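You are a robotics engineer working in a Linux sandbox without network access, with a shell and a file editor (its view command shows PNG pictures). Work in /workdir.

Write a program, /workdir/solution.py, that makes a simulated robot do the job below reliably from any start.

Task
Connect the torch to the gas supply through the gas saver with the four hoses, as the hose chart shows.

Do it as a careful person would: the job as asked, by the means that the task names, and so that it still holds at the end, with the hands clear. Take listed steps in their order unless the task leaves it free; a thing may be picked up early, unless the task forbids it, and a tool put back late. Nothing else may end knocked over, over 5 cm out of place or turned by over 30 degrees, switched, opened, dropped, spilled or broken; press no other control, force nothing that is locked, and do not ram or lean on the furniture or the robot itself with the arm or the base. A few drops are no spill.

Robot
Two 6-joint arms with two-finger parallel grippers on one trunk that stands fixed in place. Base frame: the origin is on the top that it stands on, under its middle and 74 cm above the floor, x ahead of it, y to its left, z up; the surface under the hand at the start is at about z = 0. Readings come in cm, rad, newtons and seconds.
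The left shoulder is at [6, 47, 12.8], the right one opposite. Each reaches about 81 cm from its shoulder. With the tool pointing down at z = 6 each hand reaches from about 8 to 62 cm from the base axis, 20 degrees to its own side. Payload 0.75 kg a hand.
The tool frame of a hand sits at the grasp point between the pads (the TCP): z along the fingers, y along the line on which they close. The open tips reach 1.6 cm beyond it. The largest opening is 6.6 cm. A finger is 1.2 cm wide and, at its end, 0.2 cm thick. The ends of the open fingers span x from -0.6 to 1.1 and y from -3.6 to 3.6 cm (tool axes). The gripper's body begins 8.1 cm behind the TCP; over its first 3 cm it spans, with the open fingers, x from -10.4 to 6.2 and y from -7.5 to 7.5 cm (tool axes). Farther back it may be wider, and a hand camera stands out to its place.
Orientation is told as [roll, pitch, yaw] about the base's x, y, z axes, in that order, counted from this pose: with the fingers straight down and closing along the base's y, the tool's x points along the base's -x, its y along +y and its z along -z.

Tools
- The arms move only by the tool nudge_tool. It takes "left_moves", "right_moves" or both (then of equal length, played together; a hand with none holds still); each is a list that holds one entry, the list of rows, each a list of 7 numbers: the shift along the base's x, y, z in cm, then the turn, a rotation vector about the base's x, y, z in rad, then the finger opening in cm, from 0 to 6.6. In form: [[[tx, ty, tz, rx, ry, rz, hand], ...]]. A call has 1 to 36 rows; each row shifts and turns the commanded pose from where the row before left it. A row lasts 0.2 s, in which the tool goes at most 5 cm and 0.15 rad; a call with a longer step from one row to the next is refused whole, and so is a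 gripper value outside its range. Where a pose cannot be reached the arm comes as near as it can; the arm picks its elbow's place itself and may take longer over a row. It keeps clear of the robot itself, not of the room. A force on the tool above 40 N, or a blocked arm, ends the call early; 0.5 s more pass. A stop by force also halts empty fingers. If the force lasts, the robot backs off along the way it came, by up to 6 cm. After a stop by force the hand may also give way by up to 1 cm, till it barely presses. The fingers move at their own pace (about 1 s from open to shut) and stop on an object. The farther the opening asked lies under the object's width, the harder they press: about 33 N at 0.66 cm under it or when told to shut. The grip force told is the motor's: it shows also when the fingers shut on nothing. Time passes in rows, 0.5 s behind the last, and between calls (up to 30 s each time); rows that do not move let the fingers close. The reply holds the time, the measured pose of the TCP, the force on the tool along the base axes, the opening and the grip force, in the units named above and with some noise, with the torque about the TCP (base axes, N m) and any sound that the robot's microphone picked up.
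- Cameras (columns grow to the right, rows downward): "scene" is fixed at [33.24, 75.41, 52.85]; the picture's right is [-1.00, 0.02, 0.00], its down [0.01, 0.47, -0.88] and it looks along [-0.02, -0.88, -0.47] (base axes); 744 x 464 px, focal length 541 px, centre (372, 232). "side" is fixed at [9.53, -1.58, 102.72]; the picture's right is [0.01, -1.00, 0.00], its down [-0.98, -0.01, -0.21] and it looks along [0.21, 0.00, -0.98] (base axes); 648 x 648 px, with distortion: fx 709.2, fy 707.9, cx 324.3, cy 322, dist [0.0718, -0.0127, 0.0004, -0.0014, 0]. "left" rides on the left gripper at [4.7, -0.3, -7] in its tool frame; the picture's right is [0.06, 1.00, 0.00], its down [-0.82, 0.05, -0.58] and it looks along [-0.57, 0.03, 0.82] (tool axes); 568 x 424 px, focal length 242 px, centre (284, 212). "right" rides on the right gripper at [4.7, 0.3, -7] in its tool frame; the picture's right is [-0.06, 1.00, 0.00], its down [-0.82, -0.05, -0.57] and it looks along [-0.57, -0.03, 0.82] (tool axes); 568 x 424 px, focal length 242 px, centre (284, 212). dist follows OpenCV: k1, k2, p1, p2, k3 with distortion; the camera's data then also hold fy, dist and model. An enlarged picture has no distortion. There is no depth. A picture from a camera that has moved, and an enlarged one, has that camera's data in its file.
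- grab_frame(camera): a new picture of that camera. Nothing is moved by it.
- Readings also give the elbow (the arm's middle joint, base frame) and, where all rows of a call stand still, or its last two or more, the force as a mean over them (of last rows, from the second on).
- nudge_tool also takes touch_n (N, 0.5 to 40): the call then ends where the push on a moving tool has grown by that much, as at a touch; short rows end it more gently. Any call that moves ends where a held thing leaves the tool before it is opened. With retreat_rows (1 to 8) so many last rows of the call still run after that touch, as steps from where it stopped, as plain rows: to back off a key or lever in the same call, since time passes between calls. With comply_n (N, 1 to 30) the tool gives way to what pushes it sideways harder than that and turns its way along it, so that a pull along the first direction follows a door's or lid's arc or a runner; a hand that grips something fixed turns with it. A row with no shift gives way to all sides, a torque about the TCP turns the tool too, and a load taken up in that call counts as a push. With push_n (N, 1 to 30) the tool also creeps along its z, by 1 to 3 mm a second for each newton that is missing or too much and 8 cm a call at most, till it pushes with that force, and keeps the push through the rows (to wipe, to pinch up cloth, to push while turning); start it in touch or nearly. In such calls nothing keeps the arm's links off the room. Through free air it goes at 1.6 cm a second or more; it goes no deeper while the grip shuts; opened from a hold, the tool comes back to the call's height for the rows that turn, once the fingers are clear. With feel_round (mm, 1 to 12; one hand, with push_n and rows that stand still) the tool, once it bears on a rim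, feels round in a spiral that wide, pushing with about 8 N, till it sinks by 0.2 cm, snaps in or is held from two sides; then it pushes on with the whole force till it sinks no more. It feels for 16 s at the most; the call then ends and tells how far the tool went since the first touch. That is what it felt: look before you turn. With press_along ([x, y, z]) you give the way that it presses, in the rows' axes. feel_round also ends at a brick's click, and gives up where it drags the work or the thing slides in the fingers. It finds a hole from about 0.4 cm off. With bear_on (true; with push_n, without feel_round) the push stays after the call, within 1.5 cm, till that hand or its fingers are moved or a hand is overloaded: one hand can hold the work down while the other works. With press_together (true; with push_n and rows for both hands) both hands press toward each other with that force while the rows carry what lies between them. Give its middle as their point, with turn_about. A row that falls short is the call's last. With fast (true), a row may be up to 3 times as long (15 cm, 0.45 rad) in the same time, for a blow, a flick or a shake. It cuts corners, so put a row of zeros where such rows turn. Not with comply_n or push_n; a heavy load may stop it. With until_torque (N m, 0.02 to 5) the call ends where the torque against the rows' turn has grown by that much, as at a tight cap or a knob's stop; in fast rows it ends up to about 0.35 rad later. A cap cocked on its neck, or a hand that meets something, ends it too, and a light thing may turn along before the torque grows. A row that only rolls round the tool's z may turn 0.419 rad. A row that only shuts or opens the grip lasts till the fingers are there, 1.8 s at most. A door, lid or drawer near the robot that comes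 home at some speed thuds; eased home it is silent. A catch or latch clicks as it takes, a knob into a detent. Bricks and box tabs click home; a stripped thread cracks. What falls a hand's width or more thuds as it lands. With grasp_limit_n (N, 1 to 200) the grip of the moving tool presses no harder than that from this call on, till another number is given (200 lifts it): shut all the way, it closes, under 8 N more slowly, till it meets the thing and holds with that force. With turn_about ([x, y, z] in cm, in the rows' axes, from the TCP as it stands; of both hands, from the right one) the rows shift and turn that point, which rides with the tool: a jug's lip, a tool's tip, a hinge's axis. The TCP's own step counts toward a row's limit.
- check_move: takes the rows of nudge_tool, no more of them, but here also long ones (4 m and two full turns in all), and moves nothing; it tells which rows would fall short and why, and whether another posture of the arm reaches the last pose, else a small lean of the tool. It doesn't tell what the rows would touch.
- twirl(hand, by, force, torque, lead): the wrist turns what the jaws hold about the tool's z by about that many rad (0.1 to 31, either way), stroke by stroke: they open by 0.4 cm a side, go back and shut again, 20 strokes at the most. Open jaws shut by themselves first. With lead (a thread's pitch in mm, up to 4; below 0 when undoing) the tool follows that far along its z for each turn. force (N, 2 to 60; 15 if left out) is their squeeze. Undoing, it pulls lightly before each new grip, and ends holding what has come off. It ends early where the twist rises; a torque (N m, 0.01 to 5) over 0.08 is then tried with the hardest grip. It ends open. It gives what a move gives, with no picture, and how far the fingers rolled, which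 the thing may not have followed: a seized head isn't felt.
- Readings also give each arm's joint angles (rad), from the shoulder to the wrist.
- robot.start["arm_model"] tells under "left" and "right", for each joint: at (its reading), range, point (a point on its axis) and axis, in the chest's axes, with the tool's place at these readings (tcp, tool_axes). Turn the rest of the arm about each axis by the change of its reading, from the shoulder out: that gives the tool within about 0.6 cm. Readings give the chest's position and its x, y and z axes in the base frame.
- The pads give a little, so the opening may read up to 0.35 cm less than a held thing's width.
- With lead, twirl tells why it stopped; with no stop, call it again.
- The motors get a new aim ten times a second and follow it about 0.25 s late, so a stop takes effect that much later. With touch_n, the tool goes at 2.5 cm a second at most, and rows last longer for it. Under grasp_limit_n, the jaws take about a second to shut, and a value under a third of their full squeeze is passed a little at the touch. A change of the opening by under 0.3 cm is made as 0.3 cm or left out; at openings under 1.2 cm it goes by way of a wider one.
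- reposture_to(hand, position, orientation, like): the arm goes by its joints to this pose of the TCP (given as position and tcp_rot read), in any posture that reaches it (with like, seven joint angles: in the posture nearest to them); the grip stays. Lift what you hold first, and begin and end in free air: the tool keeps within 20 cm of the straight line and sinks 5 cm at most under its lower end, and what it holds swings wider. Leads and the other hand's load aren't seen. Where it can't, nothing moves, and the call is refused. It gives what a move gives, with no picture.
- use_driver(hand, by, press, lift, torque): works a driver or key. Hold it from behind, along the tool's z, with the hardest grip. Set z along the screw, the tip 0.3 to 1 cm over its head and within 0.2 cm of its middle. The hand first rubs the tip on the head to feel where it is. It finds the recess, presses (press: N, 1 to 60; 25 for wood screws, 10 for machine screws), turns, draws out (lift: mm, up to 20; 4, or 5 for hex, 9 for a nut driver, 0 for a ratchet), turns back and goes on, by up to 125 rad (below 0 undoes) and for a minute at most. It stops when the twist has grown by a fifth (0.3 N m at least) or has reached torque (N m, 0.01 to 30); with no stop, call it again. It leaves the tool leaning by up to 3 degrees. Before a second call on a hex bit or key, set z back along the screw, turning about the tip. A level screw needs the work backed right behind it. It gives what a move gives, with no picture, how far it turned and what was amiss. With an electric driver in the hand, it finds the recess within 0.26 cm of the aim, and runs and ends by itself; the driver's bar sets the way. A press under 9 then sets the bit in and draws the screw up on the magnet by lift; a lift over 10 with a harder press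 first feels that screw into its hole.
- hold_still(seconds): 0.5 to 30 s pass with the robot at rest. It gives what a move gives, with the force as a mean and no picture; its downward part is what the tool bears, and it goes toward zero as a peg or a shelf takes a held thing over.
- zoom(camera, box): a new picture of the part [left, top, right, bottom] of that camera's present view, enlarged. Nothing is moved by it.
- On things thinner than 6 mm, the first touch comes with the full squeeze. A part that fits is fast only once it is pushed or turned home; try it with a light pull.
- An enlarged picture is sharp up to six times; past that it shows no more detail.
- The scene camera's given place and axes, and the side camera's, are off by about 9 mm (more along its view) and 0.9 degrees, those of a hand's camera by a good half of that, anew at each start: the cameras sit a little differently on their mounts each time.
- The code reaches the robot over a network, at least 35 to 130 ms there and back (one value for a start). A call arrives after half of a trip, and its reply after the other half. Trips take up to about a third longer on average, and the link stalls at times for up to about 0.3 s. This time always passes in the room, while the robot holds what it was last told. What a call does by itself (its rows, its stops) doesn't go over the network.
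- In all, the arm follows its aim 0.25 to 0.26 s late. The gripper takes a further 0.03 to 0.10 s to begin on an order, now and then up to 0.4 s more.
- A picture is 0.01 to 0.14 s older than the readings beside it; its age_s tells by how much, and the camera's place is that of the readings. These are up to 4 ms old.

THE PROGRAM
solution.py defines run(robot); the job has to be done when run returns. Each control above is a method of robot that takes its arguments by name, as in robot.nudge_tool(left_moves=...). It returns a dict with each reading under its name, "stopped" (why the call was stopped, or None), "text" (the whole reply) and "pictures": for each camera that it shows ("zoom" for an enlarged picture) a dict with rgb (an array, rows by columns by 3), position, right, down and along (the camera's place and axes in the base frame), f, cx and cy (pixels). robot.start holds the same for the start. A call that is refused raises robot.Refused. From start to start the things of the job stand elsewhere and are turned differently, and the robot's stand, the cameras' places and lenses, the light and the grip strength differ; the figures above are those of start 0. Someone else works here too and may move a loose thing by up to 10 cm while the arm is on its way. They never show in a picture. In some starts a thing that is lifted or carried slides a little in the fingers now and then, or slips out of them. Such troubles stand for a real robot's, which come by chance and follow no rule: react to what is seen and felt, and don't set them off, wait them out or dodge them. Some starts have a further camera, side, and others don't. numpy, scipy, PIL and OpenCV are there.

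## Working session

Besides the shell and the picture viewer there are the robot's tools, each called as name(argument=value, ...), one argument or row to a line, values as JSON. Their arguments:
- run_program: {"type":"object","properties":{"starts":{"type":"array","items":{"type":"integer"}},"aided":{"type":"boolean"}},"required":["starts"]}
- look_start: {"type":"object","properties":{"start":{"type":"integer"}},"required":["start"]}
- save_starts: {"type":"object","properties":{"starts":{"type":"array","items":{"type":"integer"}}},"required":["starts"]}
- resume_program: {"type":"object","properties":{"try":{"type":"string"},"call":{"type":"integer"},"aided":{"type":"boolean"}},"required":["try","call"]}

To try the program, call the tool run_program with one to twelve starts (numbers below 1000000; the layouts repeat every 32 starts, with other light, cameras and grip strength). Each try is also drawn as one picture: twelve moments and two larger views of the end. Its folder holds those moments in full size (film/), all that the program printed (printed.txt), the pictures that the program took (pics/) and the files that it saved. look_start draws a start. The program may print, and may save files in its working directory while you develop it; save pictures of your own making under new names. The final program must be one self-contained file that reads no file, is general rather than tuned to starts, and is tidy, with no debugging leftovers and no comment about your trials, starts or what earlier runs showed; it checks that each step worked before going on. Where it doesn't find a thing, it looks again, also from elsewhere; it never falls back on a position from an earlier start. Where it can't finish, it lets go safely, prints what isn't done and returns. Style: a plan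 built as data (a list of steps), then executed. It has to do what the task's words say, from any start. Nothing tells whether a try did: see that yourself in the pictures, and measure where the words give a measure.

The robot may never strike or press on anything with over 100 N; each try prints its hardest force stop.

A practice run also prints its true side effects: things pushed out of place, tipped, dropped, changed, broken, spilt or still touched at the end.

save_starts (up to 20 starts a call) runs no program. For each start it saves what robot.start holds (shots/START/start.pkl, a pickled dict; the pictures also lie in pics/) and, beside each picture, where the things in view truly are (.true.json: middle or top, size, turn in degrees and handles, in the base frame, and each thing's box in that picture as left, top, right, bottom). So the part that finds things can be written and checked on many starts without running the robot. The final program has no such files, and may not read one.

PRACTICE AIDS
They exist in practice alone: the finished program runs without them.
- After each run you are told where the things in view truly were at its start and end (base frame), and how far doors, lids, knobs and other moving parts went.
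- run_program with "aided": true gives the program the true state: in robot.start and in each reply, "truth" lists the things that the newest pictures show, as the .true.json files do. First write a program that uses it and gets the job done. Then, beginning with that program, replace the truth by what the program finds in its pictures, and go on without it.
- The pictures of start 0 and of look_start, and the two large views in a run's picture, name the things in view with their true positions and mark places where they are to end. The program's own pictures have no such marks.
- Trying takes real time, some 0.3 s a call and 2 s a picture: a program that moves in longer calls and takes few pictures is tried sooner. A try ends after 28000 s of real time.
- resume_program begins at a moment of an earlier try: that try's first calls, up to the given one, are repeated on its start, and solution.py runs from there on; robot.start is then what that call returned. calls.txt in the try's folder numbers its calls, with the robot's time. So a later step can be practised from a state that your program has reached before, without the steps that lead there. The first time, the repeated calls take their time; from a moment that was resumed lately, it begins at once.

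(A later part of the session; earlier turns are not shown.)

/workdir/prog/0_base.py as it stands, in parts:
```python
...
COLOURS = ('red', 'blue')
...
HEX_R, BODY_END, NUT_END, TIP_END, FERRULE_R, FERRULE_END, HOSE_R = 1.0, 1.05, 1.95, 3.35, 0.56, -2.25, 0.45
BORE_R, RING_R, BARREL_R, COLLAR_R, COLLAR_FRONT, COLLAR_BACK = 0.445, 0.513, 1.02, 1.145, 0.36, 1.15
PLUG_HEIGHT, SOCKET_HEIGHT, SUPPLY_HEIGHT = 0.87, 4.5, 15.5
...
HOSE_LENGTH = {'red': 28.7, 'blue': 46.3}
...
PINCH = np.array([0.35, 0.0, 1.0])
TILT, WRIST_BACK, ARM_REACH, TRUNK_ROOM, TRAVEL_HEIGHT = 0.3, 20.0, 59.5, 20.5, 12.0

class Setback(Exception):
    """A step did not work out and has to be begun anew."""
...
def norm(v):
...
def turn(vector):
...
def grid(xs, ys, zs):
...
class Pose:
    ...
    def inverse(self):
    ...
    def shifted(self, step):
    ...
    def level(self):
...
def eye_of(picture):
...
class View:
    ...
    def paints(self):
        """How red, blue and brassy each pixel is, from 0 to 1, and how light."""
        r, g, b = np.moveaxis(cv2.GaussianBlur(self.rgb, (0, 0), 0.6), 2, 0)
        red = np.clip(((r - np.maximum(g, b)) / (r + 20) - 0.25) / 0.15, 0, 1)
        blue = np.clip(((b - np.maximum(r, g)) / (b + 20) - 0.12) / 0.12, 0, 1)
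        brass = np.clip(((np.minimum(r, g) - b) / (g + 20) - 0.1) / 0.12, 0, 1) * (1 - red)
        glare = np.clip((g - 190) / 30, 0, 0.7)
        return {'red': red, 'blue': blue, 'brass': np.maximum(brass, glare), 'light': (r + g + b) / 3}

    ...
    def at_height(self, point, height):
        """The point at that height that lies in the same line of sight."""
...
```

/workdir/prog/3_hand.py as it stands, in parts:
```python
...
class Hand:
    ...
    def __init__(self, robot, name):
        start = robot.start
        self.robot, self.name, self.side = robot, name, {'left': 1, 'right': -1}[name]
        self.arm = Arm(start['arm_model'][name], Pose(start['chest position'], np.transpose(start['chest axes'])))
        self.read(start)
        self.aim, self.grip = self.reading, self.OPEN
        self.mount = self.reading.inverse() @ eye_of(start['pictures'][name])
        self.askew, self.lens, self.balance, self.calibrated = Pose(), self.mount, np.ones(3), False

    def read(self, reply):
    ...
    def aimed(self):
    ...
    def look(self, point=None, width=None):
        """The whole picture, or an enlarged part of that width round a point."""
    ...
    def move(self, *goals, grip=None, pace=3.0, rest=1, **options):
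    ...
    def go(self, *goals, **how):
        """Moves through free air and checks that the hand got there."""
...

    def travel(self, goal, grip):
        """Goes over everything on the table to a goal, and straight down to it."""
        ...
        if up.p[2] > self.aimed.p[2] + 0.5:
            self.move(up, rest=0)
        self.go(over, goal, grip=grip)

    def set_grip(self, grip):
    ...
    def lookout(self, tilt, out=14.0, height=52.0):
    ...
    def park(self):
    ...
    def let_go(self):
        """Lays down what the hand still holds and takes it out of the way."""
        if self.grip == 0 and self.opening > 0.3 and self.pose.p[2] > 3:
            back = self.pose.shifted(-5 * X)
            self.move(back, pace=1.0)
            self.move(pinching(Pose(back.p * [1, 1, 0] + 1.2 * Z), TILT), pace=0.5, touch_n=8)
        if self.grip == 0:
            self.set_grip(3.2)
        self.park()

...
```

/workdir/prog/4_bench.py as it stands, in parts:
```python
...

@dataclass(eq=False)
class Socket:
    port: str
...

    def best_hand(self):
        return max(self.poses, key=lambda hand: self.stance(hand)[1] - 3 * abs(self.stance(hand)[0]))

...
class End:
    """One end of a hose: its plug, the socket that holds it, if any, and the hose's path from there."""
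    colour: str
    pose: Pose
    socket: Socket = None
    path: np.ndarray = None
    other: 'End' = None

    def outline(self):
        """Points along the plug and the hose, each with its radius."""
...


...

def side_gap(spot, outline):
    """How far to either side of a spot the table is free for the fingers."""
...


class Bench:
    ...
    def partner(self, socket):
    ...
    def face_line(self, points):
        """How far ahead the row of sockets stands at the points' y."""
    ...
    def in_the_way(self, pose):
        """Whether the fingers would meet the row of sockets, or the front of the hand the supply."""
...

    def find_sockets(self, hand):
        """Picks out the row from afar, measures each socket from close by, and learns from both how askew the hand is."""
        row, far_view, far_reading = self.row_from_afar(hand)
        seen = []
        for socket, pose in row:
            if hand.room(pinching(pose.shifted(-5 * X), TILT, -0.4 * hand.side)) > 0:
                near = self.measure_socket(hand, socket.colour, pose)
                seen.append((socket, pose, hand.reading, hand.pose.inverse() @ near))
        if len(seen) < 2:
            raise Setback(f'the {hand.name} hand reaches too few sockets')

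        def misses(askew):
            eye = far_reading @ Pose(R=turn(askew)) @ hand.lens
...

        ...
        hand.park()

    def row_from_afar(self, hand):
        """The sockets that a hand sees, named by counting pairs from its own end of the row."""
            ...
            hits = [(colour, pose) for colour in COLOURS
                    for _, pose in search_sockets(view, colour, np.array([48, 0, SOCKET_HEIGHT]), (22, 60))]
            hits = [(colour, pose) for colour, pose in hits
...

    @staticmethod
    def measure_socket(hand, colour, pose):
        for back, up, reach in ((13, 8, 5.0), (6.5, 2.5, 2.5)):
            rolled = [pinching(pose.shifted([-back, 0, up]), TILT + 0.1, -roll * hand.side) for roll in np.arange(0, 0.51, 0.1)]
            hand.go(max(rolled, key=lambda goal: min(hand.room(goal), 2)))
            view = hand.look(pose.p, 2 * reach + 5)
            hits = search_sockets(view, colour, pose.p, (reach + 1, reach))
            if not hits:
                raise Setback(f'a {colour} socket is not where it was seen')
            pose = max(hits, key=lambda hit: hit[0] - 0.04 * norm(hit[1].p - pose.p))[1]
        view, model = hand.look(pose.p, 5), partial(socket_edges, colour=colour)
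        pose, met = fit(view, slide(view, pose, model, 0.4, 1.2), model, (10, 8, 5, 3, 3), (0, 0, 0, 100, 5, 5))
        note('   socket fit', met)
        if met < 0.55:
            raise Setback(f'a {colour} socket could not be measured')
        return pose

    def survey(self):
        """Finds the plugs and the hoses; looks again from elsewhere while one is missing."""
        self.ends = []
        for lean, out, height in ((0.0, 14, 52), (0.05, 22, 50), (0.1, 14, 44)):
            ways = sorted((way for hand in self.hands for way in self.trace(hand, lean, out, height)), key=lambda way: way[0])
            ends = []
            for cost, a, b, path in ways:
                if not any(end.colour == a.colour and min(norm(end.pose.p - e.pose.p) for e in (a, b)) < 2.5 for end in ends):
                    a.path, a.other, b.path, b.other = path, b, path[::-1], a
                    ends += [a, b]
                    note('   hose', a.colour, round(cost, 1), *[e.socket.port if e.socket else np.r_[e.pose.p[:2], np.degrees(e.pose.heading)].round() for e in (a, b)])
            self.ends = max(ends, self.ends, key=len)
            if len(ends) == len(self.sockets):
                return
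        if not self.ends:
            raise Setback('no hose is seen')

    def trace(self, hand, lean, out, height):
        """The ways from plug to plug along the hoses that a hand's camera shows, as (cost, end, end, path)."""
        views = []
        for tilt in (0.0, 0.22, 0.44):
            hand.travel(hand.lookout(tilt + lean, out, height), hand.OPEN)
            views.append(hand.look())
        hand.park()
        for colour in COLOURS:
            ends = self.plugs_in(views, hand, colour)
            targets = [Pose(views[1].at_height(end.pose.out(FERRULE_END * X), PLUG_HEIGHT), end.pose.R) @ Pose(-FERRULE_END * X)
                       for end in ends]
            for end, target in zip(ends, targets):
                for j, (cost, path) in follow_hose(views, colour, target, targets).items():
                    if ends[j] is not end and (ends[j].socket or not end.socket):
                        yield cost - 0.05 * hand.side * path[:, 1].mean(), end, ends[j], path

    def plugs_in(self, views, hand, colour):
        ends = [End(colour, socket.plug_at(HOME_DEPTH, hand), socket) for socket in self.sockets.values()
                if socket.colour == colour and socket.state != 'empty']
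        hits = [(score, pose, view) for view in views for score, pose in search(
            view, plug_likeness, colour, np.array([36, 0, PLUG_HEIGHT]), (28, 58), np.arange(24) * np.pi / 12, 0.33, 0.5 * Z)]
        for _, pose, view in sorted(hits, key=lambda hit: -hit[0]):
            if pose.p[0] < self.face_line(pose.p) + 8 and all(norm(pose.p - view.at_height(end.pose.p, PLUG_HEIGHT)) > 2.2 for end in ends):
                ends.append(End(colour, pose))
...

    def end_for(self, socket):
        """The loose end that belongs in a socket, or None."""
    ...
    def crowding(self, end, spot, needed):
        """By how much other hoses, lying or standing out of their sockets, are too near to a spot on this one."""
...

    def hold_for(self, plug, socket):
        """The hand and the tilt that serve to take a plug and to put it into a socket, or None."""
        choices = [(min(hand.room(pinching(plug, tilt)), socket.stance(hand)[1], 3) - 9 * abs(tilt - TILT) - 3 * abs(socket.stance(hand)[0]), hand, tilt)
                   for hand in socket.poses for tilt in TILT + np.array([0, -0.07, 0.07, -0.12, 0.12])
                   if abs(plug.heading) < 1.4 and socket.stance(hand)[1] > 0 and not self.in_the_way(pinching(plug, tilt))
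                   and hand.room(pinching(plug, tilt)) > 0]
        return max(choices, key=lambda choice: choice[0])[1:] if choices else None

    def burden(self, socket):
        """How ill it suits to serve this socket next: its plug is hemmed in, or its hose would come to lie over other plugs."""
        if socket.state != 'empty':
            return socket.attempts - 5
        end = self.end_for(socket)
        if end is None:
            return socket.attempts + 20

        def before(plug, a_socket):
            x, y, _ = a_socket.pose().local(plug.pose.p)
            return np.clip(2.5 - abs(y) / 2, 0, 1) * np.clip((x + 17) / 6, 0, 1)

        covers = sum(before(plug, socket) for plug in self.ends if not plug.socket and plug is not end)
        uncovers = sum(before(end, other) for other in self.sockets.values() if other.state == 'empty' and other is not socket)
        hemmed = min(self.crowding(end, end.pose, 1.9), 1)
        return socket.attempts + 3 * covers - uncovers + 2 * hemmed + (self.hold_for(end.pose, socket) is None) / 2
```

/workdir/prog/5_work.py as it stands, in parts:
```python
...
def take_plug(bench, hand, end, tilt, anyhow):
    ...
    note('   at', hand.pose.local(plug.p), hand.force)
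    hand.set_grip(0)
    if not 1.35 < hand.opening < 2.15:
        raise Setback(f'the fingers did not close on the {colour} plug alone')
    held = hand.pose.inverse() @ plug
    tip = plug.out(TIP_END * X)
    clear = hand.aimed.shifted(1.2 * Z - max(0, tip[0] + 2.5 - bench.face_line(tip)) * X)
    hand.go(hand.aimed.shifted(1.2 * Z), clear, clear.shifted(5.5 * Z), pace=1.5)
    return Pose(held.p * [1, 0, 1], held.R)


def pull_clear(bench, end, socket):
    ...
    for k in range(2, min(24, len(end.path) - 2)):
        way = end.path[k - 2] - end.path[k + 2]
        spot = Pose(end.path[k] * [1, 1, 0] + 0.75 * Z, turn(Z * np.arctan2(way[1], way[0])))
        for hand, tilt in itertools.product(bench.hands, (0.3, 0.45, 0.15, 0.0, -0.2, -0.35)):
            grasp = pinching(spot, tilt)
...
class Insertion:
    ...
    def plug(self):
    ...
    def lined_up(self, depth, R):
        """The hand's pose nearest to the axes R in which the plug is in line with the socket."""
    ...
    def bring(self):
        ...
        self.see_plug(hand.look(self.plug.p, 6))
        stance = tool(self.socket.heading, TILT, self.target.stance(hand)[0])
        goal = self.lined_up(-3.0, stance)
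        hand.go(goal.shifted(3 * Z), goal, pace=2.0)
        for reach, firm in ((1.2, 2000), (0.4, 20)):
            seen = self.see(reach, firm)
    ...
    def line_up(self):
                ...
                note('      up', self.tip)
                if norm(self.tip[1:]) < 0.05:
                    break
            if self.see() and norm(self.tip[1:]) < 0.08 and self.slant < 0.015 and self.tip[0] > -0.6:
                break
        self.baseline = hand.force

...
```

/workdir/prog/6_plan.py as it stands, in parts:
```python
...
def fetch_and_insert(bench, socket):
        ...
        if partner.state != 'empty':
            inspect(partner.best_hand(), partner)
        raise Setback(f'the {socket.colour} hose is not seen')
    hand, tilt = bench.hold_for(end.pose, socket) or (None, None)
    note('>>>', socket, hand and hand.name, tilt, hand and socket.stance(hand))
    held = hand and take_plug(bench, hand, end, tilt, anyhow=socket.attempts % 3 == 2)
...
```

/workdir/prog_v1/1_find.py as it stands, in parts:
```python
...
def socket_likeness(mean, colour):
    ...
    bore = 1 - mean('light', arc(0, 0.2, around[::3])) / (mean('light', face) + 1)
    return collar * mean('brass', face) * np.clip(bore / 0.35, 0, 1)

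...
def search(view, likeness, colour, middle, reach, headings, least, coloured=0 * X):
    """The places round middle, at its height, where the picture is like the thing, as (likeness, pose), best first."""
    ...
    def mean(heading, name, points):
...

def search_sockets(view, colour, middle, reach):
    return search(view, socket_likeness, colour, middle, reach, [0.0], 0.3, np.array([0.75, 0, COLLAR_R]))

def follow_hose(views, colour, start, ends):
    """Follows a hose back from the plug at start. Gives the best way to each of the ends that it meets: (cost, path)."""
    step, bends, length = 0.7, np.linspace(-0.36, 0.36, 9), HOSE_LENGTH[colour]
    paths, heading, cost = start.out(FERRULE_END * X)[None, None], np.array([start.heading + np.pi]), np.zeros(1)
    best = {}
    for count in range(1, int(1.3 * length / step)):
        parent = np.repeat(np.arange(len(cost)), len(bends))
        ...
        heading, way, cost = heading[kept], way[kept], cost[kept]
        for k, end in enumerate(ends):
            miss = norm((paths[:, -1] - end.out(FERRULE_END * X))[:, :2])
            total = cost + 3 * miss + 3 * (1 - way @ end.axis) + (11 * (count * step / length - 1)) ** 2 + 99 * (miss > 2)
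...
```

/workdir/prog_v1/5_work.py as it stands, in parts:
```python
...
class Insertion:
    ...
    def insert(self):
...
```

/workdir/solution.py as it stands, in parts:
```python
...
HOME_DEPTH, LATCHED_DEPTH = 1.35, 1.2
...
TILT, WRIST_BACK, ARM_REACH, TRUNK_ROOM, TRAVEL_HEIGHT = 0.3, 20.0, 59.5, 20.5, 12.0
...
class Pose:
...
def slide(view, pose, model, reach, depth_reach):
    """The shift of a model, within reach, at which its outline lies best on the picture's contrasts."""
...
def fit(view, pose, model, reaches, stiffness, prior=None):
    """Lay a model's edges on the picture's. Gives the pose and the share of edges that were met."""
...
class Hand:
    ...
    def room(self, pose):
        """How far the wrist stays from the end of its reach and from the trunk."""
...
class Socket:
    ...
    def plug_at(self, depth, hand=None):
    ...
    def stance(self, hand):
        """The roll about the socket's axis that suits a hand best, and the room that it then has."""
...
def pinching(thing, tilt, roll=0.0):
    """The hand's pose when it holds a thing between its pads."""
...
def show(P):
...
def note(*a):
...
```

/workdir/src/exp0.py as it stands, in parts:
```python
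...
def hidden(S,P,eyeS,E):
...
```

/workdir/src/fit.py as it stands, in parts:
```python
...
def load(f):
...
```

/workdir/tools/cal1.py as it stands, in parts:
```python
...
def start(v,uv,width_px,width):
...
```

```bash
cd /workdir; cat > tools/t4.py <<'E'
import sys,pickle,os
sys.path.insert(0,'/workdir/tools'); sys.path.insert(0,'/workdir'); os.chdir('/tmp')
from solution import *
class R: pass
r=R(); r.start=pickle.load(open(f'/workdir/shots/0/start.pkl','rb'))
hands=[Hand(r,n) for n in ('left','right')]
h=hands[0]
for x in (38.7,43.7,48.7):
  for y in (-12,-8,-7,-3,-2,0,2,3,8,13,19,40):
    s=Socket('a','red',{h:Pose([x,y,4.5])})
    row=[]
    for roll in (0,-0.1,-0.2,-0.3,-0.4,-0.5):
        row.append('%5.1f/%4.1f'%(h.room(pinching(s.plug_at(HOME_DEPTH+1.5),TILT,roll)),h.room(pinching(s.plug_at(-3.7),TILT,roll))))
    print(x,'%3d'%y,' '.join(row),s.stance(h))
E
python tools/t4.py; grep -E "feel|went since|>>>|RESULT" runs/018_start9/notes.txt | cut -c1-140
```

```text
38.7 -12  -6.2/-3.8  -4.4/-2.0  -2.5/-0.1  -0.7/ 1.8   1.1/ 3.7   2.8/ 5.4 (np.float64(-0.5), np.float64(2.799372389513266))
38.7  -8  -2.6/-0.1  -0.8/ 1.7   1.0/ 3.6   2.8/ 5.4   4.5/ 5.3   6.2/ 5.3 (np.float64(-0.4), 4.0)
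38.7  -7  -1.7/ 0.8   0.1/ 2.6   1.8/ 4.5   3.6/ 5.3   5.4/ 5.3   7.1/ 5.4 (np.float64(-0.4), 4.0)
38.7  -3   1.8/ 4.4   3.5/ 5.3   5.3/ 5.3   7.0/ 5.4   8.8/ 5.7  10.4/ 6.1 (np.float64(-0.2), 4.0)
38.7  -2   2.6/ 5.3   4.4/ 5.3   6.1/ 5.4   7.9/ 5.6   9.6/ 5.9  11.2/ 6.4 (np.float64(-0.1), 4.0)
38.7   0   4.3/ 5.3   6.1/ 5.4   7.8/ 5.6   9.5/ 6.0  11.2/ 6.4  12.9/ 7.0 (np.float64(-0.0), 4.0)
38.7   2   6.0/ 5.4   7.7/ 5.6   9.5/ 6.0  11.2/ 6.5  12.8/ 7.1  13.9/ 7.8 (np.float64(-0.0), 4.0)
38.7   3   6.9/ 5.5   8.6/ 5.8  10.3/ 6.2  12.0/ 6.8  13.6/ 7.5  14.2/ 8.2 (np.float64(-0.0), 4.0)
38.7   8  11.0/ 6.5  12.6/ 7.2  14.0/ 7.9  14.7/ 8.8  15.5/ 9.8  16.3/10.8 (np.float64(-0.0), 4.0)
38.7  13  14.3/ 8.4  15.1/ 9.3  16.0/10.4  17.0/11.5  18.0/12.7  19.0/13.8 (np.float64(-0.0), 4.0)
38.7  19  17.0/11.5  18.1/12.8  19.2/14.1  20.3/15.4  21.5/16.7  22.7/18.1 (np.float64(-0.0), 4.0)
38.7  40  29.8/27.1  30.2/28.8  30.6/30.5  31.0/32.2  31.2/33.9  31.4/35.5 (np.float64(-0.0), 4.0)
43.7 -12  -8.3/-5.6  -6.6/-3.7  -4.8/-1.9  -3.1/-0.1  -1.4/ 1.7   0.3/ 3.5 (np.float64(-0.5), np.float64(0.31177815024218347))
43.7  -8  -4.9/-2.0  -3.2/-0.2  -1.4/ 1.7   0.3/ 3.5   2.0/ 5.3   3.6/ 7.0 (np.float64(-0.5), np.float64(3.6019817437649593))
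43.7  -7  -4.0/-1.1  -2.3/ 0.7  -0.6/ 2.5   1.1/ 4.3   2.8/ 6.1   4.4/ 7.9 (np.float64(-0.5), 4.0)
43.7  -3  -0.7/ 2.5   1.0/ 4.2   2.7/ 6.0   4.4/ 7.8   6.0/ 9.5   7.6/11.0 (np.float64(-0.30000000000000004), 4.0)
43.7  -2   0.1/ 3.3   1.8/ 5.1   3.5/ 6.9   5.1/ 8.6   6.8/10.4   8.3/11.2 (np.float64(-0.30000000000000004), 4.0)
43.7   0   1.8/ 5.1   3.4/ 6.8   5.1/ 8.6   6.7/10.3   8.3/11.3   9.9/11.8 (np.float64(-0.2), 4.0)
43.7   2   3.4/ 6.8   5.0/ 8.5   6.6/10.2   8.3/11.3   9.8/11.8  11.4/12.4 (np.float64(-0.1), 4.0)
43.7   3   4.2/ 7.6   5.8/ 9.3   7.4/11.1   9.0/11.6  10.6/12.1  12.1/12.8 (np.float64(-0.0), 4.0)
43.7   8   8.1/11.3   9.6/11.9  11.2/12.5  12.7/13.3  14.1/14.1  15.6/15.0 (np.float64(-0.0), 4.0)
43.7  13  11.8/12.9  13.2/13.7  14.6/14.7  16.1/15.6  17.4/16.7  18.7/17.7 (np.float64(-0.0), 4.0)
43.7  19  15.8/15.7  17.1/16.8  18.4/17.9  19.7/19.1  20.9/20.3  22.0/21.6 (np.float64(-0.0), 4.0)
43.7  40  25.3/30.0  25.7/31.6  26.0/32.0  26.3/32.4  26.5/32.7  26.7/32.9 (np.float64(-0.0), 4.0)
48.7 -12 -10.8/-7.6  -9.1/-5.9  -7.4/-4.1  -5.7/-2.3  -4.1/-0.6  -2.5/ 1.1 (np.float64(-0.5), np.float64(-2.4800777673697922))
48.7  -8  -7.5/-4.2  -5.8/-2.4  -4.1/-0.7  -2.5/ 1.1  -0.9/ 2.8   0.7/ 4.5 (np.float64(-0.5), np.float64(0.653820181022418))
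48.7  -7  -6.7/-3.3  -5.0/-1.6  -3.4/ 0.2  -1.7/ 1.9  -0.1/ 3.6   1.4/ 5.3 (np.float64(-0.5), np.float64(1.4206698635650312))
48.7  -3  -3.4/ 0.1  -1.8/ 1.8  -0.2/ 3.5   1.4/ 5.2   2.9/ 6.9   4.4/ 8.5 (np.float64(-0.5), 4.0)
48.7  -2  -2.6/ 0.9  -1.0/ 2.6   0.5/ 4.3   2.1/ 6.0   3.7/ 7.7   5.1/ 9.3 (np.float64(-0.5), 4.0)
48.7   0  -1.1/ 2.6   0.5/ 4.3   2.1/ 6.0   3.6/ 7.6   5.1/ 9.3   6.6/10.8 (np.float64(-0.4), 4.0)
48.7   2   0.5/ 4.3   2.0/ 5.9   3.5/ 7.6   5.1/ 9.2   6.5/10.8   8.0/12.3 (np.float64(-0.30000000000000004), 4.0)
48.7   3   1.2/ 5.1   2.7/ 6.7   4.3/ 8.3   5.8/10.0   7.2/11.6   8.6/13.1 (np.float64(-0.2), 4.0)
48.7   8   4.9/ 9.0   6.3/10.6   7.8/12.1   9.2/13.7  10.6/15.2  11.9/16.7 (np.float64(-0.0), 4.0)
48.7  13   8.4/12.8   9.7/14.2  11.0/15.7  12.3/17.2  13.6/18.6  14.8/19.9 (np.float64(-0.0), 4.0)
48.7  19  12.1/16.9  13.3/18.3  14.5/19.6  15.6/20.9  16.7/22.1  17.7/23.3 (np.float64(-0.0), 4.0)
48.7  40  20.7/26.7  21.0/27.1  21.3/27.5  21.5/27.8  21.7/28.0  21.9/28.2 (np.float64(-0.0), 4.0)
[86] >>> the red socket of the gas saver OUT right 0.3 (np.float64(0.0), 4.0)
[108]       * 120.8 ['the right tool went since the first touch: [0.51, -0.02, 0.0]', 'stopped in row 3 (right hand): it sank and bears agai
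[119] RESULT the red socket of the gas saver OUT True [ 1.5   0.06 -0.06]
[139] >>> the red socket of the supply left 0.3 (np.float64(-0.0), 4.0)
[166]       * 202.3 ['the left tool went since the first touch: [0.53, 0.01, 0.02]', 'stopped in row 3 (left hand): it sank and bears again,
[177] RESULT the red socket of the supply True [ 1.46  0.07 -0.05]
[197] >>> the blue socket of the supply left 0.3 (np.float64(-0.0), 4.0)
[221]       * 283.6 ['the left tool went since the first touch: [0.58, -0.02, 0.01]', 'stopped in row 3 (left hand): it sank and bears again
[232] RESULT the blue socket of the supply True [1.42 0.06 0.03]
[252] >>> the red socket of the gas saver IN right 0.3 (np.float64(0.30000000000000004), 4.0)
[274]       * 364.1 ['the right tool went since the first touch: [0.89, -0.09, 0.09]', 'stopped in row 3 (right hand): it sank and bears aga
[285] RESULT the red socket of the gas saver IN True [ 1.53 -0.1  -0.08]
[305] >>> the blue socket of the gas saver IN right 0.3 (np.float64(0.0), 4.0)
[324]       * 453.9 ['the right tool went since the first touch: [1.07, -0.09, 0.18]', 'stopped in row 3 (right hand): it sank and bears aga
[333] RESULT the blue socket of the gas saver IN True [1.33 0.06 0.01]
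[353] >>> the blue socket of the gas saver OUT right 0.3 (np.float64(0.0), 4.0)
[378]       * 535.2 ['the right tool went since the first touch: [0.56, 0.0, 0.03]', 'stopped in row 3 (right hand): it sank and bears again
[389] RESULT the blue socket of the gas saver OUT True [ 1.42 -0.   -0.04]
[409] >>> the red socket of the torch right 0.3 (np.float64(0.0), 4.0)
[431]       * 616.3 ['the right tool went since the first touch: [0.58, 0.0, 0.0]', 'stopped in row 3 (right hand): it sank and bears again,
[442] RESULT the red socket of the torch True [ 1.41 -0.03  0.06]
[462] >>> the blue socket of the torch right 0.3 (np.float64(0.0), 4.0)
[482]       * 687.3 ['the right tool went since the first touch: [0.54, -0.01, -0.02]', 'stopped in row 3 (right hand): it sank and bears ag
[490] RESULT the blue socket of the torch True [1.37 0.01 0.11]
```

```bash
cd /workdir; python - <<'E'
def sub(p,a,b,n=1):
    s=open(p).read(); assert a in s,(p,a); open(p,'w').write(s.replace(a,b))
sub('prog/0_base.py','''        red = np.clip(((r - np.maximum(g, b)) / (r + 20) - 0.25) / 0.15, 0, 1)
''','''        redness = (r - np.maximum(g, b)) / (r + 20)
        red = np.clip((redness - 0.25) / 0.15, 0, 1)
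''')
sub('prog/0_base.py','''0.12, 0, 1) * (1 - red)''','''0.12, 0, 1) * np.clip((0.55 - redness) / 0.12, 0, 1)''')
sub('prog/0_base.py','''TILT, WRIST_BACK, ARM_REACH, TRUNK_ROOM, TRAVEL_HEIGHT = 0.3, 20.0, 59.5, 20.5, 12.0''','''TILT, WRIST_BACK, ARM_REACH, TRUNK_ROOM, TRAVEL_HEIGHT = 0.3, 20.0, 59.5, 20.5, 12.5''')
sub('prog/1_find.py','''    return collar * mean('brass', face) * np.clip''','''    return collar * (0.25 + 0.75 * mean('brass', face)) * np.clip''')
sub('prog/1_find.py','''def search_sockets(view, colour, middle, reach):
    return search(view, socket_likeness, colour, middle, reach, [0.0], 0.3, np.array([0.75, 0, COLLAR_R]))''','''def search_sockets(view, colour, middle, reach, least):
    return search(view, socket_likeness, colour, middle, reach, [0.0], least, np.array([0.75, 0, COLLAR_R]))''')
sub('prog/1_find.py','''    """Follows a hose back from the plug at start. Gives the best way to each of the ends that it meets: (cost, path)."""''','''    """Follows a hose back from the plug at start.

    Gives (cost, path) of the best way to each of the ends that it meets, and under None of the best way that just
    has the hose's length, for a plug that is hidden.
    """''')
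sub('prog/1_find.py','''        for k, end in enumerate(ends):
            miss''','''        if count == int(0.97 * length / step) and cost.min() < 9:
            best[None] = (cost.min() + 14, paths[cost.argmin()])
        for k, end in enumerate(ends):
            miss''')

p='prog/4_bench.py'
s=open(p).read()
a=s.index('    def best_hand(self):'); b=s.index('@dataclass(eq=False)\nclass End')
s=s[:a]+'''    def roll_for(self, hand):
        """The least roll about the socket's axis that leaves a hand room to push; past 0.5 it has none."""
        pushing = self.plug_at(HOME_DEPTH + 1.5, hand)
        rolls = -hand.side * np.arange(7) / 10
        return next((roll for roll in rolls if hand.room(pinching(pushing, TILT, roll)) > 3.3), rolls[-1])

    def hands(self):
        """The hands that can work here with ease, the better one first."""
        ranked = sorted(self.poses, key=lambda hand: abs(self.roll_for(hand)))
        return ranked[:1] + [hand for hand in ranked[1:] if abs(self.roll_for(hand)) < 0.35]


'''+s[b:]
s=s.replace('''    other: 'End' = None
''','''    other: 'End' = None
    hidden: bool = False
''')
a=s.index('    def find_sockets(self, hand):'); b=s.index('        def misses(askew):')
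s=s[:a]+'''    def find_sockets(self, hand):
        """Picks out the row from afar, measures each socket from close by, and learns from both how askew the hand is."""
        row, far_view, far_reading = self.row_from_afar(hand)
        seen = []
        for socket, pose in row:
            near = self.measure_socket(hand, socket.colour, pose) if hand.side * pose.p[1] > -10 else None
            if near:
                seen.append((socket, pose, hand.reading, hand.pose.inverse() @ near))
            elif hand.side * pose.p[1] > -4:
                raise Setback(f'{socket} could not be measured')

'''+s[b:]
a=s.index('    @staticmethod\n    def measure_socket'); b=s.index('    def survey(self)')
s=s[:a]+'''    @staticmethod
    def measure_socket(hand, colour, pose):
        """Comes nearer to a socket in two steps and gives its pose, or None."""
        model = partial(socket_edges, colour=colour)
        for back, up, reach in ((12, 8, 5.0), (6.5, 2.5, 2.5)):
            places = [pinching(pose.shifted([-back * share, 0, up]), tilt, -roll * hand.side)
                      for share in (1, 0.8) for tilt in (0.4, 0.3, 0.2) for roll in np.arange(6) / 10]
            place = max(places, key=lambda goal: min(hand.room(goal), 2))
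            if hand.room(place) < 0:
                return None
            hand.go(place)
            view = hand.look(pose.p, 2 * reach + 5)
            fits = [fit(view, slide(view, hit, model, 0.5, 1.2), model, (8, 5, 3, 3), (1, 1, 1, 100, 20, 20))
                    for _, hit in search_sockets(view, colour, pose.p, (reach + 1, reach), 0.12)[:4]]
            pose, met = max(fits, key=lambda result: result[1], default=(pose, 0))
            note('   socket hits', [round(f[1], 2) for f in fits], show(pose))
            if met < 0.4:
                return None
            pose = Pose(view.at_height(pose.p, SOCKET_HEIGHT) if reach > 3 else pose.p)
        view = hand.look(pose.p, 5)
        pose, met = fit(view, slide(view, pose, model, 0.4, 1.2), model, (10, 8, 5, 3, 3), (0, 0, 0, 100, 5, 5))
        note('   socket fit', met)
        return pose if met > 0.55 else None

'''+s[b:]
s=s.replace("np.array([48, 0, SOCKET_HEIGHT]), (22, 60))]","np.array([48, 0, SOCKET_HEIGHT]), (22, 60), 0.36)]")
a=s.index('    def survey(self)'); b=s.index('    def plugs_in(')
s=s[:a]+'''    def survey(self):
        """Finds the plugs and the hoses; looks again from elsewhere while one is missing."""
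        def in_sight(ends):
            return sum(1 - end.hidden / 2 for end in ends)

        self.ends = []
        for lean, out, height in ((0.0, 14, 52), (0.05, 22, 50), (0.1, 14, 44)):
            ends = []
            for cost, a, b, path in sorted((way for hand in self.hands for way in self.trace(hand, lean, out, height)),
                                           key=lambda way: way[0]):
                alike = [end for end in ends if end.colour == a.colour]
                if len(alike) < 4 and not any(norm(end.pose.p - new.pose.p) < 2.5 for end in alike for new in (a, b)):
                    a.path, a.other, b.path, b.other = path, b, path[::-1], a
                    ends += [a, b]
                    note('   hose', a.colour, round(cost, 1), *[e.socket.port if e.socket else np.r_[e.pose.p[:2], np.degrees(e.pose.heading)].round() for e in (a, b)], 'hidden' * b.hidden)
            self.ends = max(ends, self.ends, key=in_sight)
            if in_sight(ends) == len(self.sockets):
                return
        if not self.ends:
            raise Setback('no hose is seen')

    def trace(self, hand, lean, out, height):
        """The ways from plug to plug along the hoses that a hand's camera shows, as (cost, end, end, path)."""
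        views = []
        for tilt in (0.0, 0.22, 0.44):
            hand.travel(hand.lookout(tilt + lean, out, height), hand.OPEN)
            views.append(hand.look())
        hand.park()
        for colour in COLOURS:
            ends = self.plugs_in(views, hand, colour)
            targets = [Pose(views[1].at_height(end.pose.out(FERRULE_END * X), PLUG_HEIGHT), end.pose.R) @ Pose(-FERRULE_END * X)
                       for end in ends]
            for end, target in zip(ends, targets):
                for j, (cost, path) in follow_hose(views, colour, target, targets).items():
                    if j is None:
                        ferrule = heading_along(path[-1] * [1, 1, 0] + PLUG_HEIGHT * Z, path[-1] - path[-4])
                        yield cost, end, End(colour, ferrule @ Pose(-FERRULE_END * X), hidden=True), path
                    elif ends[j] is not end and (ends[j].socket or not end.socket):
                        yield cost - 0.05 * hand.side * path[:, 1].mean(), end, ends[j], path

'''+s[b:]
a=s.index('    def hold_for(self')
s=s[:a]+'''    def hold_for(self, plug, socket):
        """The hand and the tilt that serve to take a plug and to put it into a socket, or None."""
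        choices = [(min(hand.room(pinching(plug, tilt)), 2.5) - 9 * abs(tilt - TILT) - 4 * abs(socket.roll_for(hand)), hand, tilt)
                   for hand in socket.hands() for tilt in TILT + np.array([0, -0.06, 0.06, -0.12, 0.12])
                   if abs(plug.heading) < 1.4 and hand.room(pinching(plug, tilt)) > 0 and not self.in_the_way(pinching(plug, tilt))]
        return max(choices, key=lambda choice: choice[0])[1:] if choices else None

    def course(self, socket):
        """About where the hose will run from a socket to its partner."""
        a, b = (end.plug_at(HOME_DEPTH).out(FERRULE_END * X) for end in (socket, self.partner(socket)))
        depth, angle = HOSE_LENGTH[socket.colour] / 2 - 0.28 * norm(a - b), np.linspace(0, np.pi, 30)[:, None]
        loop = (a + b) / 2 + np.cos(angle) * (a - b) / 2 - depth * np.abs(np.sin(angle)) ** 0.8 * X
        return np.r_[[a + 2.5 * X], loop]

    def burden(self, socket):
        """How ill it suits to serve this socket next: its plug is hemmed in, or its hose would come to lie over other plugs."""
        if socket.state != 'empty':
            return socket.attempts - 5
        end = self.end_for(socket)
        if end is None:
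            return socket.attempts + 20

        def under(plug, course):
            return np.clip((5 - norm((course[:, None] - plug.pose.out(grid([0, 2.5], 0, 0)))[..., :2]).min()) / 2.5, 0, 1)

        course = self.course(socket)[:None if end.other.socket else 11]
        covers = sum(under(plug, course) for plug in self.ends if not plug.socket and plug not in (end, end.other))
        uncovers = sum(under(end, self.course(other)[:17]) for other in self.sockets.values()
                       if other.state == 'empty' and other not in (socket, self.partner(socket)))
        hemmed = min(self.crowding(end, end.pose, 1.9), 1)
        return socket.attempts + 3 * covers - uncovers + 2 * hemmed + end.hidden + (self.hold_for(end.pose, socket) is None) / 2
'''
s=s.replace('''def side_gap(''','''def heading_along(point, way):
    return Pose(point, turn(Z * np.arctan2(way[1], way[0])))


def side_gap(''')
open(p,'w').write(s)

p='prog/5_work.py'
sub(p,'''        way = end.path[k - 2] - end.path[k + 2]
        spot = Pose(end.path[k] * [1, 1, 0] + 0.75 * Z, turn(Z * np.arctan2(way[1], way[0])))
''','''        spot = heading_along(end.path[k] * [1, 1, 0] + 0.75 * Z, end.path[k - 2] - end.path[k + 2])
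''')
sub(p,'''    held = hand.pose.inverse() @ plug
    tip = plug.out(TIP_END * X)
    clear = hand.aimed.shifted(1.2 * Z - max(0, tip[0] + 2.5 - bench.face_line(tip)) * X)
    hand.go(hand.aimed.shifted(1.2 * Z), clear, clear.shifted(5.5 * Z), pace=1.5)
''','''    held, tip = hand.pose.inverse() @ plug, plug.out(TIP_END * X)
    overhung = min(bench.crowding(end, plug.level().shifted(3 * plug.axis), 2.5), 2.5, hand.room(hand.pose))
    clear = hand.aimed.shifted(1.2 * Z - max(0, overhung, tip[0] + 2.5 - bench.face_line(tip)) * X)
    hand.origin = clear.shifted(-1.2 * Z)
    hand.go(hand.aimed.shifted(1.2 * Z), clear, clear.shifted(5.5 * Z), pace=1.5)
''')
sub(p,"self.target.stance(hand)[0]","self.target.roll_for(hand)")
sub(p,"socket.stance(hand)[0]","socket.roll_for(hand)")
sub(p,'''        goal = self.lined_up(-3.0, stance)
        hand.go(goal.shifted(3 * Z), goal, pace=2.0)
''','''        hand.travel(self.lined_up(-3.0, stance), grip=0, pace=2.0)
''')
sub(p,'''                if norm(self.tip[1:]) < 0.05:
                    break
''','''                if norm(self.tip[1:]) < 0.05:
                    break
            if norm(self.tip[1:]) > 0.35:
                raise Setback(f'something holds the {self.colour} plug off its way')
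''')
p='prog/3_hand.py'
sub(p,'''    def travel(self, goal, grip):''','''    def travel(self, goal, grip, pace=3.0):''')
sub(p,'''            self.move(up, rest=0)
        self.go(over, goal, grip=grip)''','''            self.move(up, pace=pace, rest=0)
        self.go(over, goal, grip=grip, pace=pace)''')
sub(p,'''        if self.grip == 0 and self.opening > 0.3 and self.pose.p[2] > 3:
            back = self.pose.shifted(-5 * X)
            self.move(back, pace=1.0)
            self.move(pinching(Pose(back.p * [1, 1, 0] + 1.2 * Z), TILT), pace=0.5, touch_n=8)
        if self.grip == 0:
            self.set_grip(3.2)
''','''        if self.grip == 0 and self.opening > 0.3 and self.pose.p[2] > 3.5:
            back = self.pose.shifted(-4 * X)
            over = [pose.shifted((TRAVEL_HEIGHT - pose.p[2]) * Z) for pose in (back, self.origin)]
            self.move(back, *over, self.origin.shifted(4 * Z), pace=1.5)
            self.move(self.origin.shifted(0.2 * Z), pace=0.5, touch_n=8)
        if self.grip == 0:
            self.set_grip(3.2)
''')
sub(p,'''"""Lays down what the hand still holds and takes it out of the way."""''','''"""Puts what the hand still holds back where it was taken, and takes the hand out of the way."""''')
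sub(p,'''        self.aim, self.grip = self.reading, self.OPEN
''','''        self.aim, self.origin, self.grip = self.reading, self.reading, self.OPEN
''')
p='prog/5_work.py'
sub(p,'''    hand.set_grip(0)
    if not 1.35''','''    hand.origin = hand.aimed
    hand.set_grip(0)
    if not 1.35''')
sub(p,'''    hand.set_grip(0)
    note('   hose grip''','''    hand.origin = hand.aimed
    hand.set_grip(0)
    note('   hose grip''')
p='prog/6_plan.py'
sub(p,".best_hand()",".hands()[0]")
sub(p,"hand and socket.stance(hand)","hand and socket.roll_for(hand)")
sub(p,"hand, tilt = bench.hold_for(end.pose, socket) or (None, None)","hand, tilt = not end.hidden and bench.hold_for(end.pose, socket) or (None, None)")
E
./build.sh; cat > tools/t5.py <<'E'
import sys,pickle,os,glob,json
sys.path.insert(0,'/workdir/tools'); sys.path.insert(0,'/workdir'); os.chdir('/tmp')
from solution import *
def load(f,balance=None):
    j=json.load(open(f[:-4]+'.json')); j['rgb']=cv2.imread(f)[...,::-1]
    return j
if __name__=='__main__':
  for d in sorted(glob.glob('/workdir/runs/01[678]_*')):
    for name in ('left','right'):
        fs=[f for f in sorted(glob.glob(d+f'/pics/*_{name}.png')) if '/000_' not in f]
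        if not fs: continue
        bal=130/np.median(load(fs[0])['rgb'][:140].reshape(-1,3),0)
        f=fs[min(3,len(fs)-1)]
        p=load(f); v=View(p,eye_of(p),bal)
        hits=[(c,sc,pose) for c in COLOURS for sc,pose in search_sockets(v,c,np.array([48,0,4.5]),(22,60),0.2)]
        hits.sort(key=lambda h:-h[2].p[1])
        print(d[-11:],name[0],' '.join('%s%.2f(%.0f,%.0f)'%(c[0],sc,*pose.p[:2]) for c,sc,pose in hits))
E
python tools/t5.py | cut -c1-250 | head -34
```

```text
1246 solution.py
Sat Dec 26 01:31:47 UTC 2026
016_start12 l b0.84(45,29) b0.30(32,25) r0.94(44,23) r1.00(44,8) b0.90(44,2) b0.23(66,-0) b0.82(44,-8) r0.22(43,-11) r0.86(44,-14)
016_start12 r r0.91(44,7) b0.84(43,1) b0.29(33,0) r0.28(34,-3) b0.93(43,-9) r0.98(43,-15) r0.20(40,-21) r0.95(43,-29) r0.32(46,-29) r0.73(48,-31) r0.46(49,-32) b0.81(42,-34) b0.54(48,-36)
016_start16 l b0.62(45,33) r0.75(45,28) r0.91(46,14) b0.23(35,11) b0.84(47,8) r0.29(32,6) b0.21(34,1) b0.74(48,-1) r0.77(48,-8) r0.29(52,-23) r0.34(49,-23) r0.29(54,-25) r0.67(55,-26)
016_start16 r r0.84(51,17) b0.82(51,11) b0.29(37,6) r0.27(34,1) b0.86(51,0) b0.26(35,-3) r0.97(51,-6) r0.20(48,-14) r0.99(51,-22) r0.79(57,-22) b0.21(32,-23) r0.37(59,-24) r0.20(40,-24) b0.71(50,-27) b0.52(57,-28)
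016_start17 l b0.22(48,50) b0.88(45,19) r0.95(45,13) r0.90(46,-3) b0.74(47,-10)
016_start17 r r0.82(46,14) r0.92(47,-0) b0.98(47,-7) b0.93(48,-18) r0.24(31,-21) r0.87(48,-25) r0.28(37,-34) r0.79(49,-42) r0.68(56,-45) r0.39(58,-48) b0.69(49,-48) b0.45(56,-52) b0.22(58,-53) b0.24(59,-55)
016_start18 l b0.66(46,31) b0.21(37,26) r0.87(47,25) r0.28(46,12) r0.98(48,11) r0.22(39,11) b0.73(48,6) r0.32(36,2) b0.21(35,-2) b0.66(49,-4) r0.22(47,-8) r0.29(40,-9) r0.78(49,-10) r0.21(49,-23) r0.28(53,-24) r0.31(53,-25) r0.62(56,-26) r0.47(56,-27
016_start18 r r0.32(51,24) r0.80(50,9) r0.20(40,4) b0.78(50,3) b0.23(32,-0) b0.84(50,-7) r0.98(50,-13) r0.20(40,-16) r0.85(50,-28) b0.21(31,-29) b0.64(49,-32) b0.50(55,-34)
/016_start2 l b0.80(39,31) b0.22(32,27) r0.88(39,25) r0.98(38,11) b0.93(37,5) b0.75(37,-4) r0.36(37,-9)
/016_start2 r r0.84(40,11) b0.87(39,5) b0.91(39,-6) r0.96(38,-12) r0.94(37,-25) r0.67(42,-26) r0.28(43,-28) b0.81(37,-30) b0.49(41,-31)
016_start24 l b0.70(50,34) b0.32(31,29) r0.25(38,28) r0.63(50,28) r1.00(50,12) b0.24(32,8) b0.85(50,6) r0.29(37,-4) b0.81(49,-5) r0.82(49,-11) r0.27(43,-15)
016_start24 r r0.67(46,10) r0.24(40,9) b0.74(46,4) b0.21(32,1) b0.73(46,-5) r0.24(35,-9) r0.91(46,-10) b0.20(65,-12) r0.31(32,-16) r0.25(32,-18) r0.30(41,-19) r0.83(46,-24) r0.82(51,-25) r0.25(53,-26) b0.66(46,-29) b0.53(51,-30)
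016_start25 l b0.79(51,22) r0.99(51,16) r0.82(52,-1) b0.37(38,-7) b0.79(53,-8) b0.67(54,-21) r0.28(53,-28)
016_start25 r r0.89(45,5) r0.21(43,3) r0.21(36,3) b0.80(45,-1) b0.77(46,-10) r0.86(46,-16) b0.21(30,-24) b0.21(43,-24) r0.69(47,-29) b0.45(47,-34) b0.39(52,-35)
/016_start3 l b0.69(53,31) r0.25(37,26) r0.82(53,24) r0.99(51,8) b0.81(50,2) b0.79(49,-8) r0.20(47,-11) r0.22(43,-13) r0.85(49,-13)
/016_start3 r r0.80(51,11) b0.74(50,5) b0.33(38,3) b0.21(32,-2) b0.73(50,-6) r0.98(49,-12) r0.96(49,-27) r0.78(54,-27) r0.33(56,-29) b0.69(48,-31) b0.52(54,-32)
016_start30 l b0.47(48,18) r0.31(46,12) r0.86(48,12) r0.87(48,-2) b0.21(36,-4) b0.76(48,-9) b0.75(48,-19)
016_start30 r b0.45(48,20) r0.64(48,14) r0.25(38,8) r0.86(47,-1) b0.87(46,-7) b0.78(46,-17) r0.86(45,-22) r0.77(45,-35) r0.23(36,-35) r0.23(48,-36) r0.72(50,-37) b0.49(44,-39) b0.45(49,-41)
016_start31 l b0.43(48,25) r0.73(47,19) r0.21(32,7) r0.96(46,5) b0.22(34,3) b0.71(45,0) b0.21(36,-5) b0.68(44,-8) r0.71(43,-13)
016_start31 r b0.32(46,19) r0.66(46,13) r0.79(47,1) r0.24(33,-2) b0.75(47,-4) b0.51(47,-14) r0.92(48,-20) r0.21(30,-29) r0.75(48,-34) b0.23(35,-35) r0.24(55,-36) r0.79(54,-36) r0.30(56,-38) b0.62(48,-39) b0.48(54,-41)
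/016_start5 l b0.69(49,32) r0.88(49,26) r0.21(33,21) r0.97(49,11) r0.28(37,10) b0.75(49,5) b0.21(32,4) b0.69(48,-5) r0.21(47,-9) r0.84(49,-10) r0.42(52,-24) r0.30(52,-26) r0.61(54,-27) r0.26(55,-29)
/016_start5 r r0.66(45,17) r0.79(45,5) r0.26(36,0) b0.73(45,-0) b0.69(45,-9) b0.22(61,-12) r0.83(45,-14) r0.33(34,-19) r0.86(46,-28) r0.36(37,-29) b0.55(45,-32) b0.51(50,-33)
/016_start9 l b0.20(49,50) b0.79(47,21) r0.82(48,15) r0.21(38,4) r0.77(49,1) b0.27(37,-2) b0.68(49,-5) b0.25(39,-10) b0.67(50,-15) r0.79(50,-21)
/016_start9 r b0.63(52,23) r0.73(51,16) r0.83(50,0) r0.21(38,-2) b0.94(50,-6) b0.23(36,-7) b0.86(49,-16) r0.92(48,-22) b0.23(36,-35) r0.79(47,-36) r0.72(53,-38) r0.42(55,-40) b0.54(47,-41) b0.43(53,-43)
/017_start0 l b0.78(41,30) r0.28(34,25) r0.95(42,24) r0.22(36,13) r0.95(42,10) b0.84(42,4) b0.78(43,-5) r0.78(43,-11) r0.35(46,-25) r0.84(43,-25) r0.79(47,-26) b0.44(47,-31)
/017_start0 r b0.51(43,29) r0.69(44,23) r0.29(36,21) r0.25(37,9) r0.86(44,8) b0.86(44,3) b0.21(31,-1) b0.91(44,-7) r0.97(44,-13) r0.92(44,-28) r0.62(48,-28) b0.25(37,-31) b0.73(44,-33) b0.29(48,-34)
/018_start2 l b0.67(38,31) b0.28(32,28) r0.73(38,25) r0.90(37,10) b0.94(37,5) b0.80(36,-5) r0.73(36,-10) r0.39(39,-24)
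/018_start2 r r0.68(40,11) b0.94(40,5) b0.34(31,2) b0.21(70,-0) r0.28(70,-5) b0.90(39,-5) r0.87(39,-11) r0.23(68,-15) b0.23(68,-21) r0.83(38,-25) r0.56(41,-26) b0.21(28,-28) b0.78(38,-30) b0.46(41,-31)
/018_start3 l b0.76(52,31) r0.31(38,27) r0.25(33,26) b0.21(30,26) r0.88(51,24) r0.25(37,14) r0.99(51,10) b0.84(50,3) b0.35(32,2) b0.82(50,-7) r0.88(50,-12) b0.21(34,-14) r0.22(37,-15) r0.90(49,-27) r0.59(53,-28) r0.23(53,-30) b0.66(48,-31) b0.35(53,-
/018_start3 r b0.64(50,33) r0.76(50,27) r0.38(36,13) r0.87(50,11) b0.24(39,5) b0.80(50,5) b0.28(32,-0) b0.88(49,-5) r0.94(49,-11) r0.87(49,-26) r0.55(53,-26) r0.28(54,-27) b0.74(49,-30) b0.31(53,-31)
/018_start5 l b0.78(47,32) b0.21(30,27) r0.97(48,26) r0.25(34,22) r1.00(48,11) r0.29(38,10) b0.81(48,5) b0.27(32,4) b0.74(48,-5) r0.91(48,-10) r0.25(36,-13) r0.37(51,-24) r0.25(41,-24) r0.92(48,-24) r0.75(52,-25) r0.33(53,-27) b0.65(48,-29) b0.45(52,
/018_start5 r b0.51(44,26) r0.68(44,20) r0.21(32,15) r0.83(45,7) r0.22(36,3) b0.88(45,1) b0.83(45,-8) r0.93(45,-13) r0.28(34,-19) r0.81(46,-27) r0.50(50,-27) r0.26(39,-30) b0.54(46,-32) b0.28(50,-32)
/018_start9 l b0.75(47,21) r0.84(47,15) r0.21(37,14) r0.21(38,3) r0.89(48,1) b0.26(37,-4) b0.76(48,-5) r0.23(32,-10) b0.22(39,-12) b0.65(48,-15) r0.69(49,-21) r0.29(52,-34) r0.39(50,-35) r0.60(53,-37)
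/018_start9 r b0.57(52,21) r0.72(51,15) r0.28(40,12) r0.94(50,-0) b0.86(50,-6) b0.25(38,-7) r0.24(31,-13) b0.88(49,-16) r0.97(49,-22) r0.27(32,-25) r0.86(48,-37) r0.41(53,-38) b0.20(38,-38) b0.57(48,-42) b0.28(52,-43)
```

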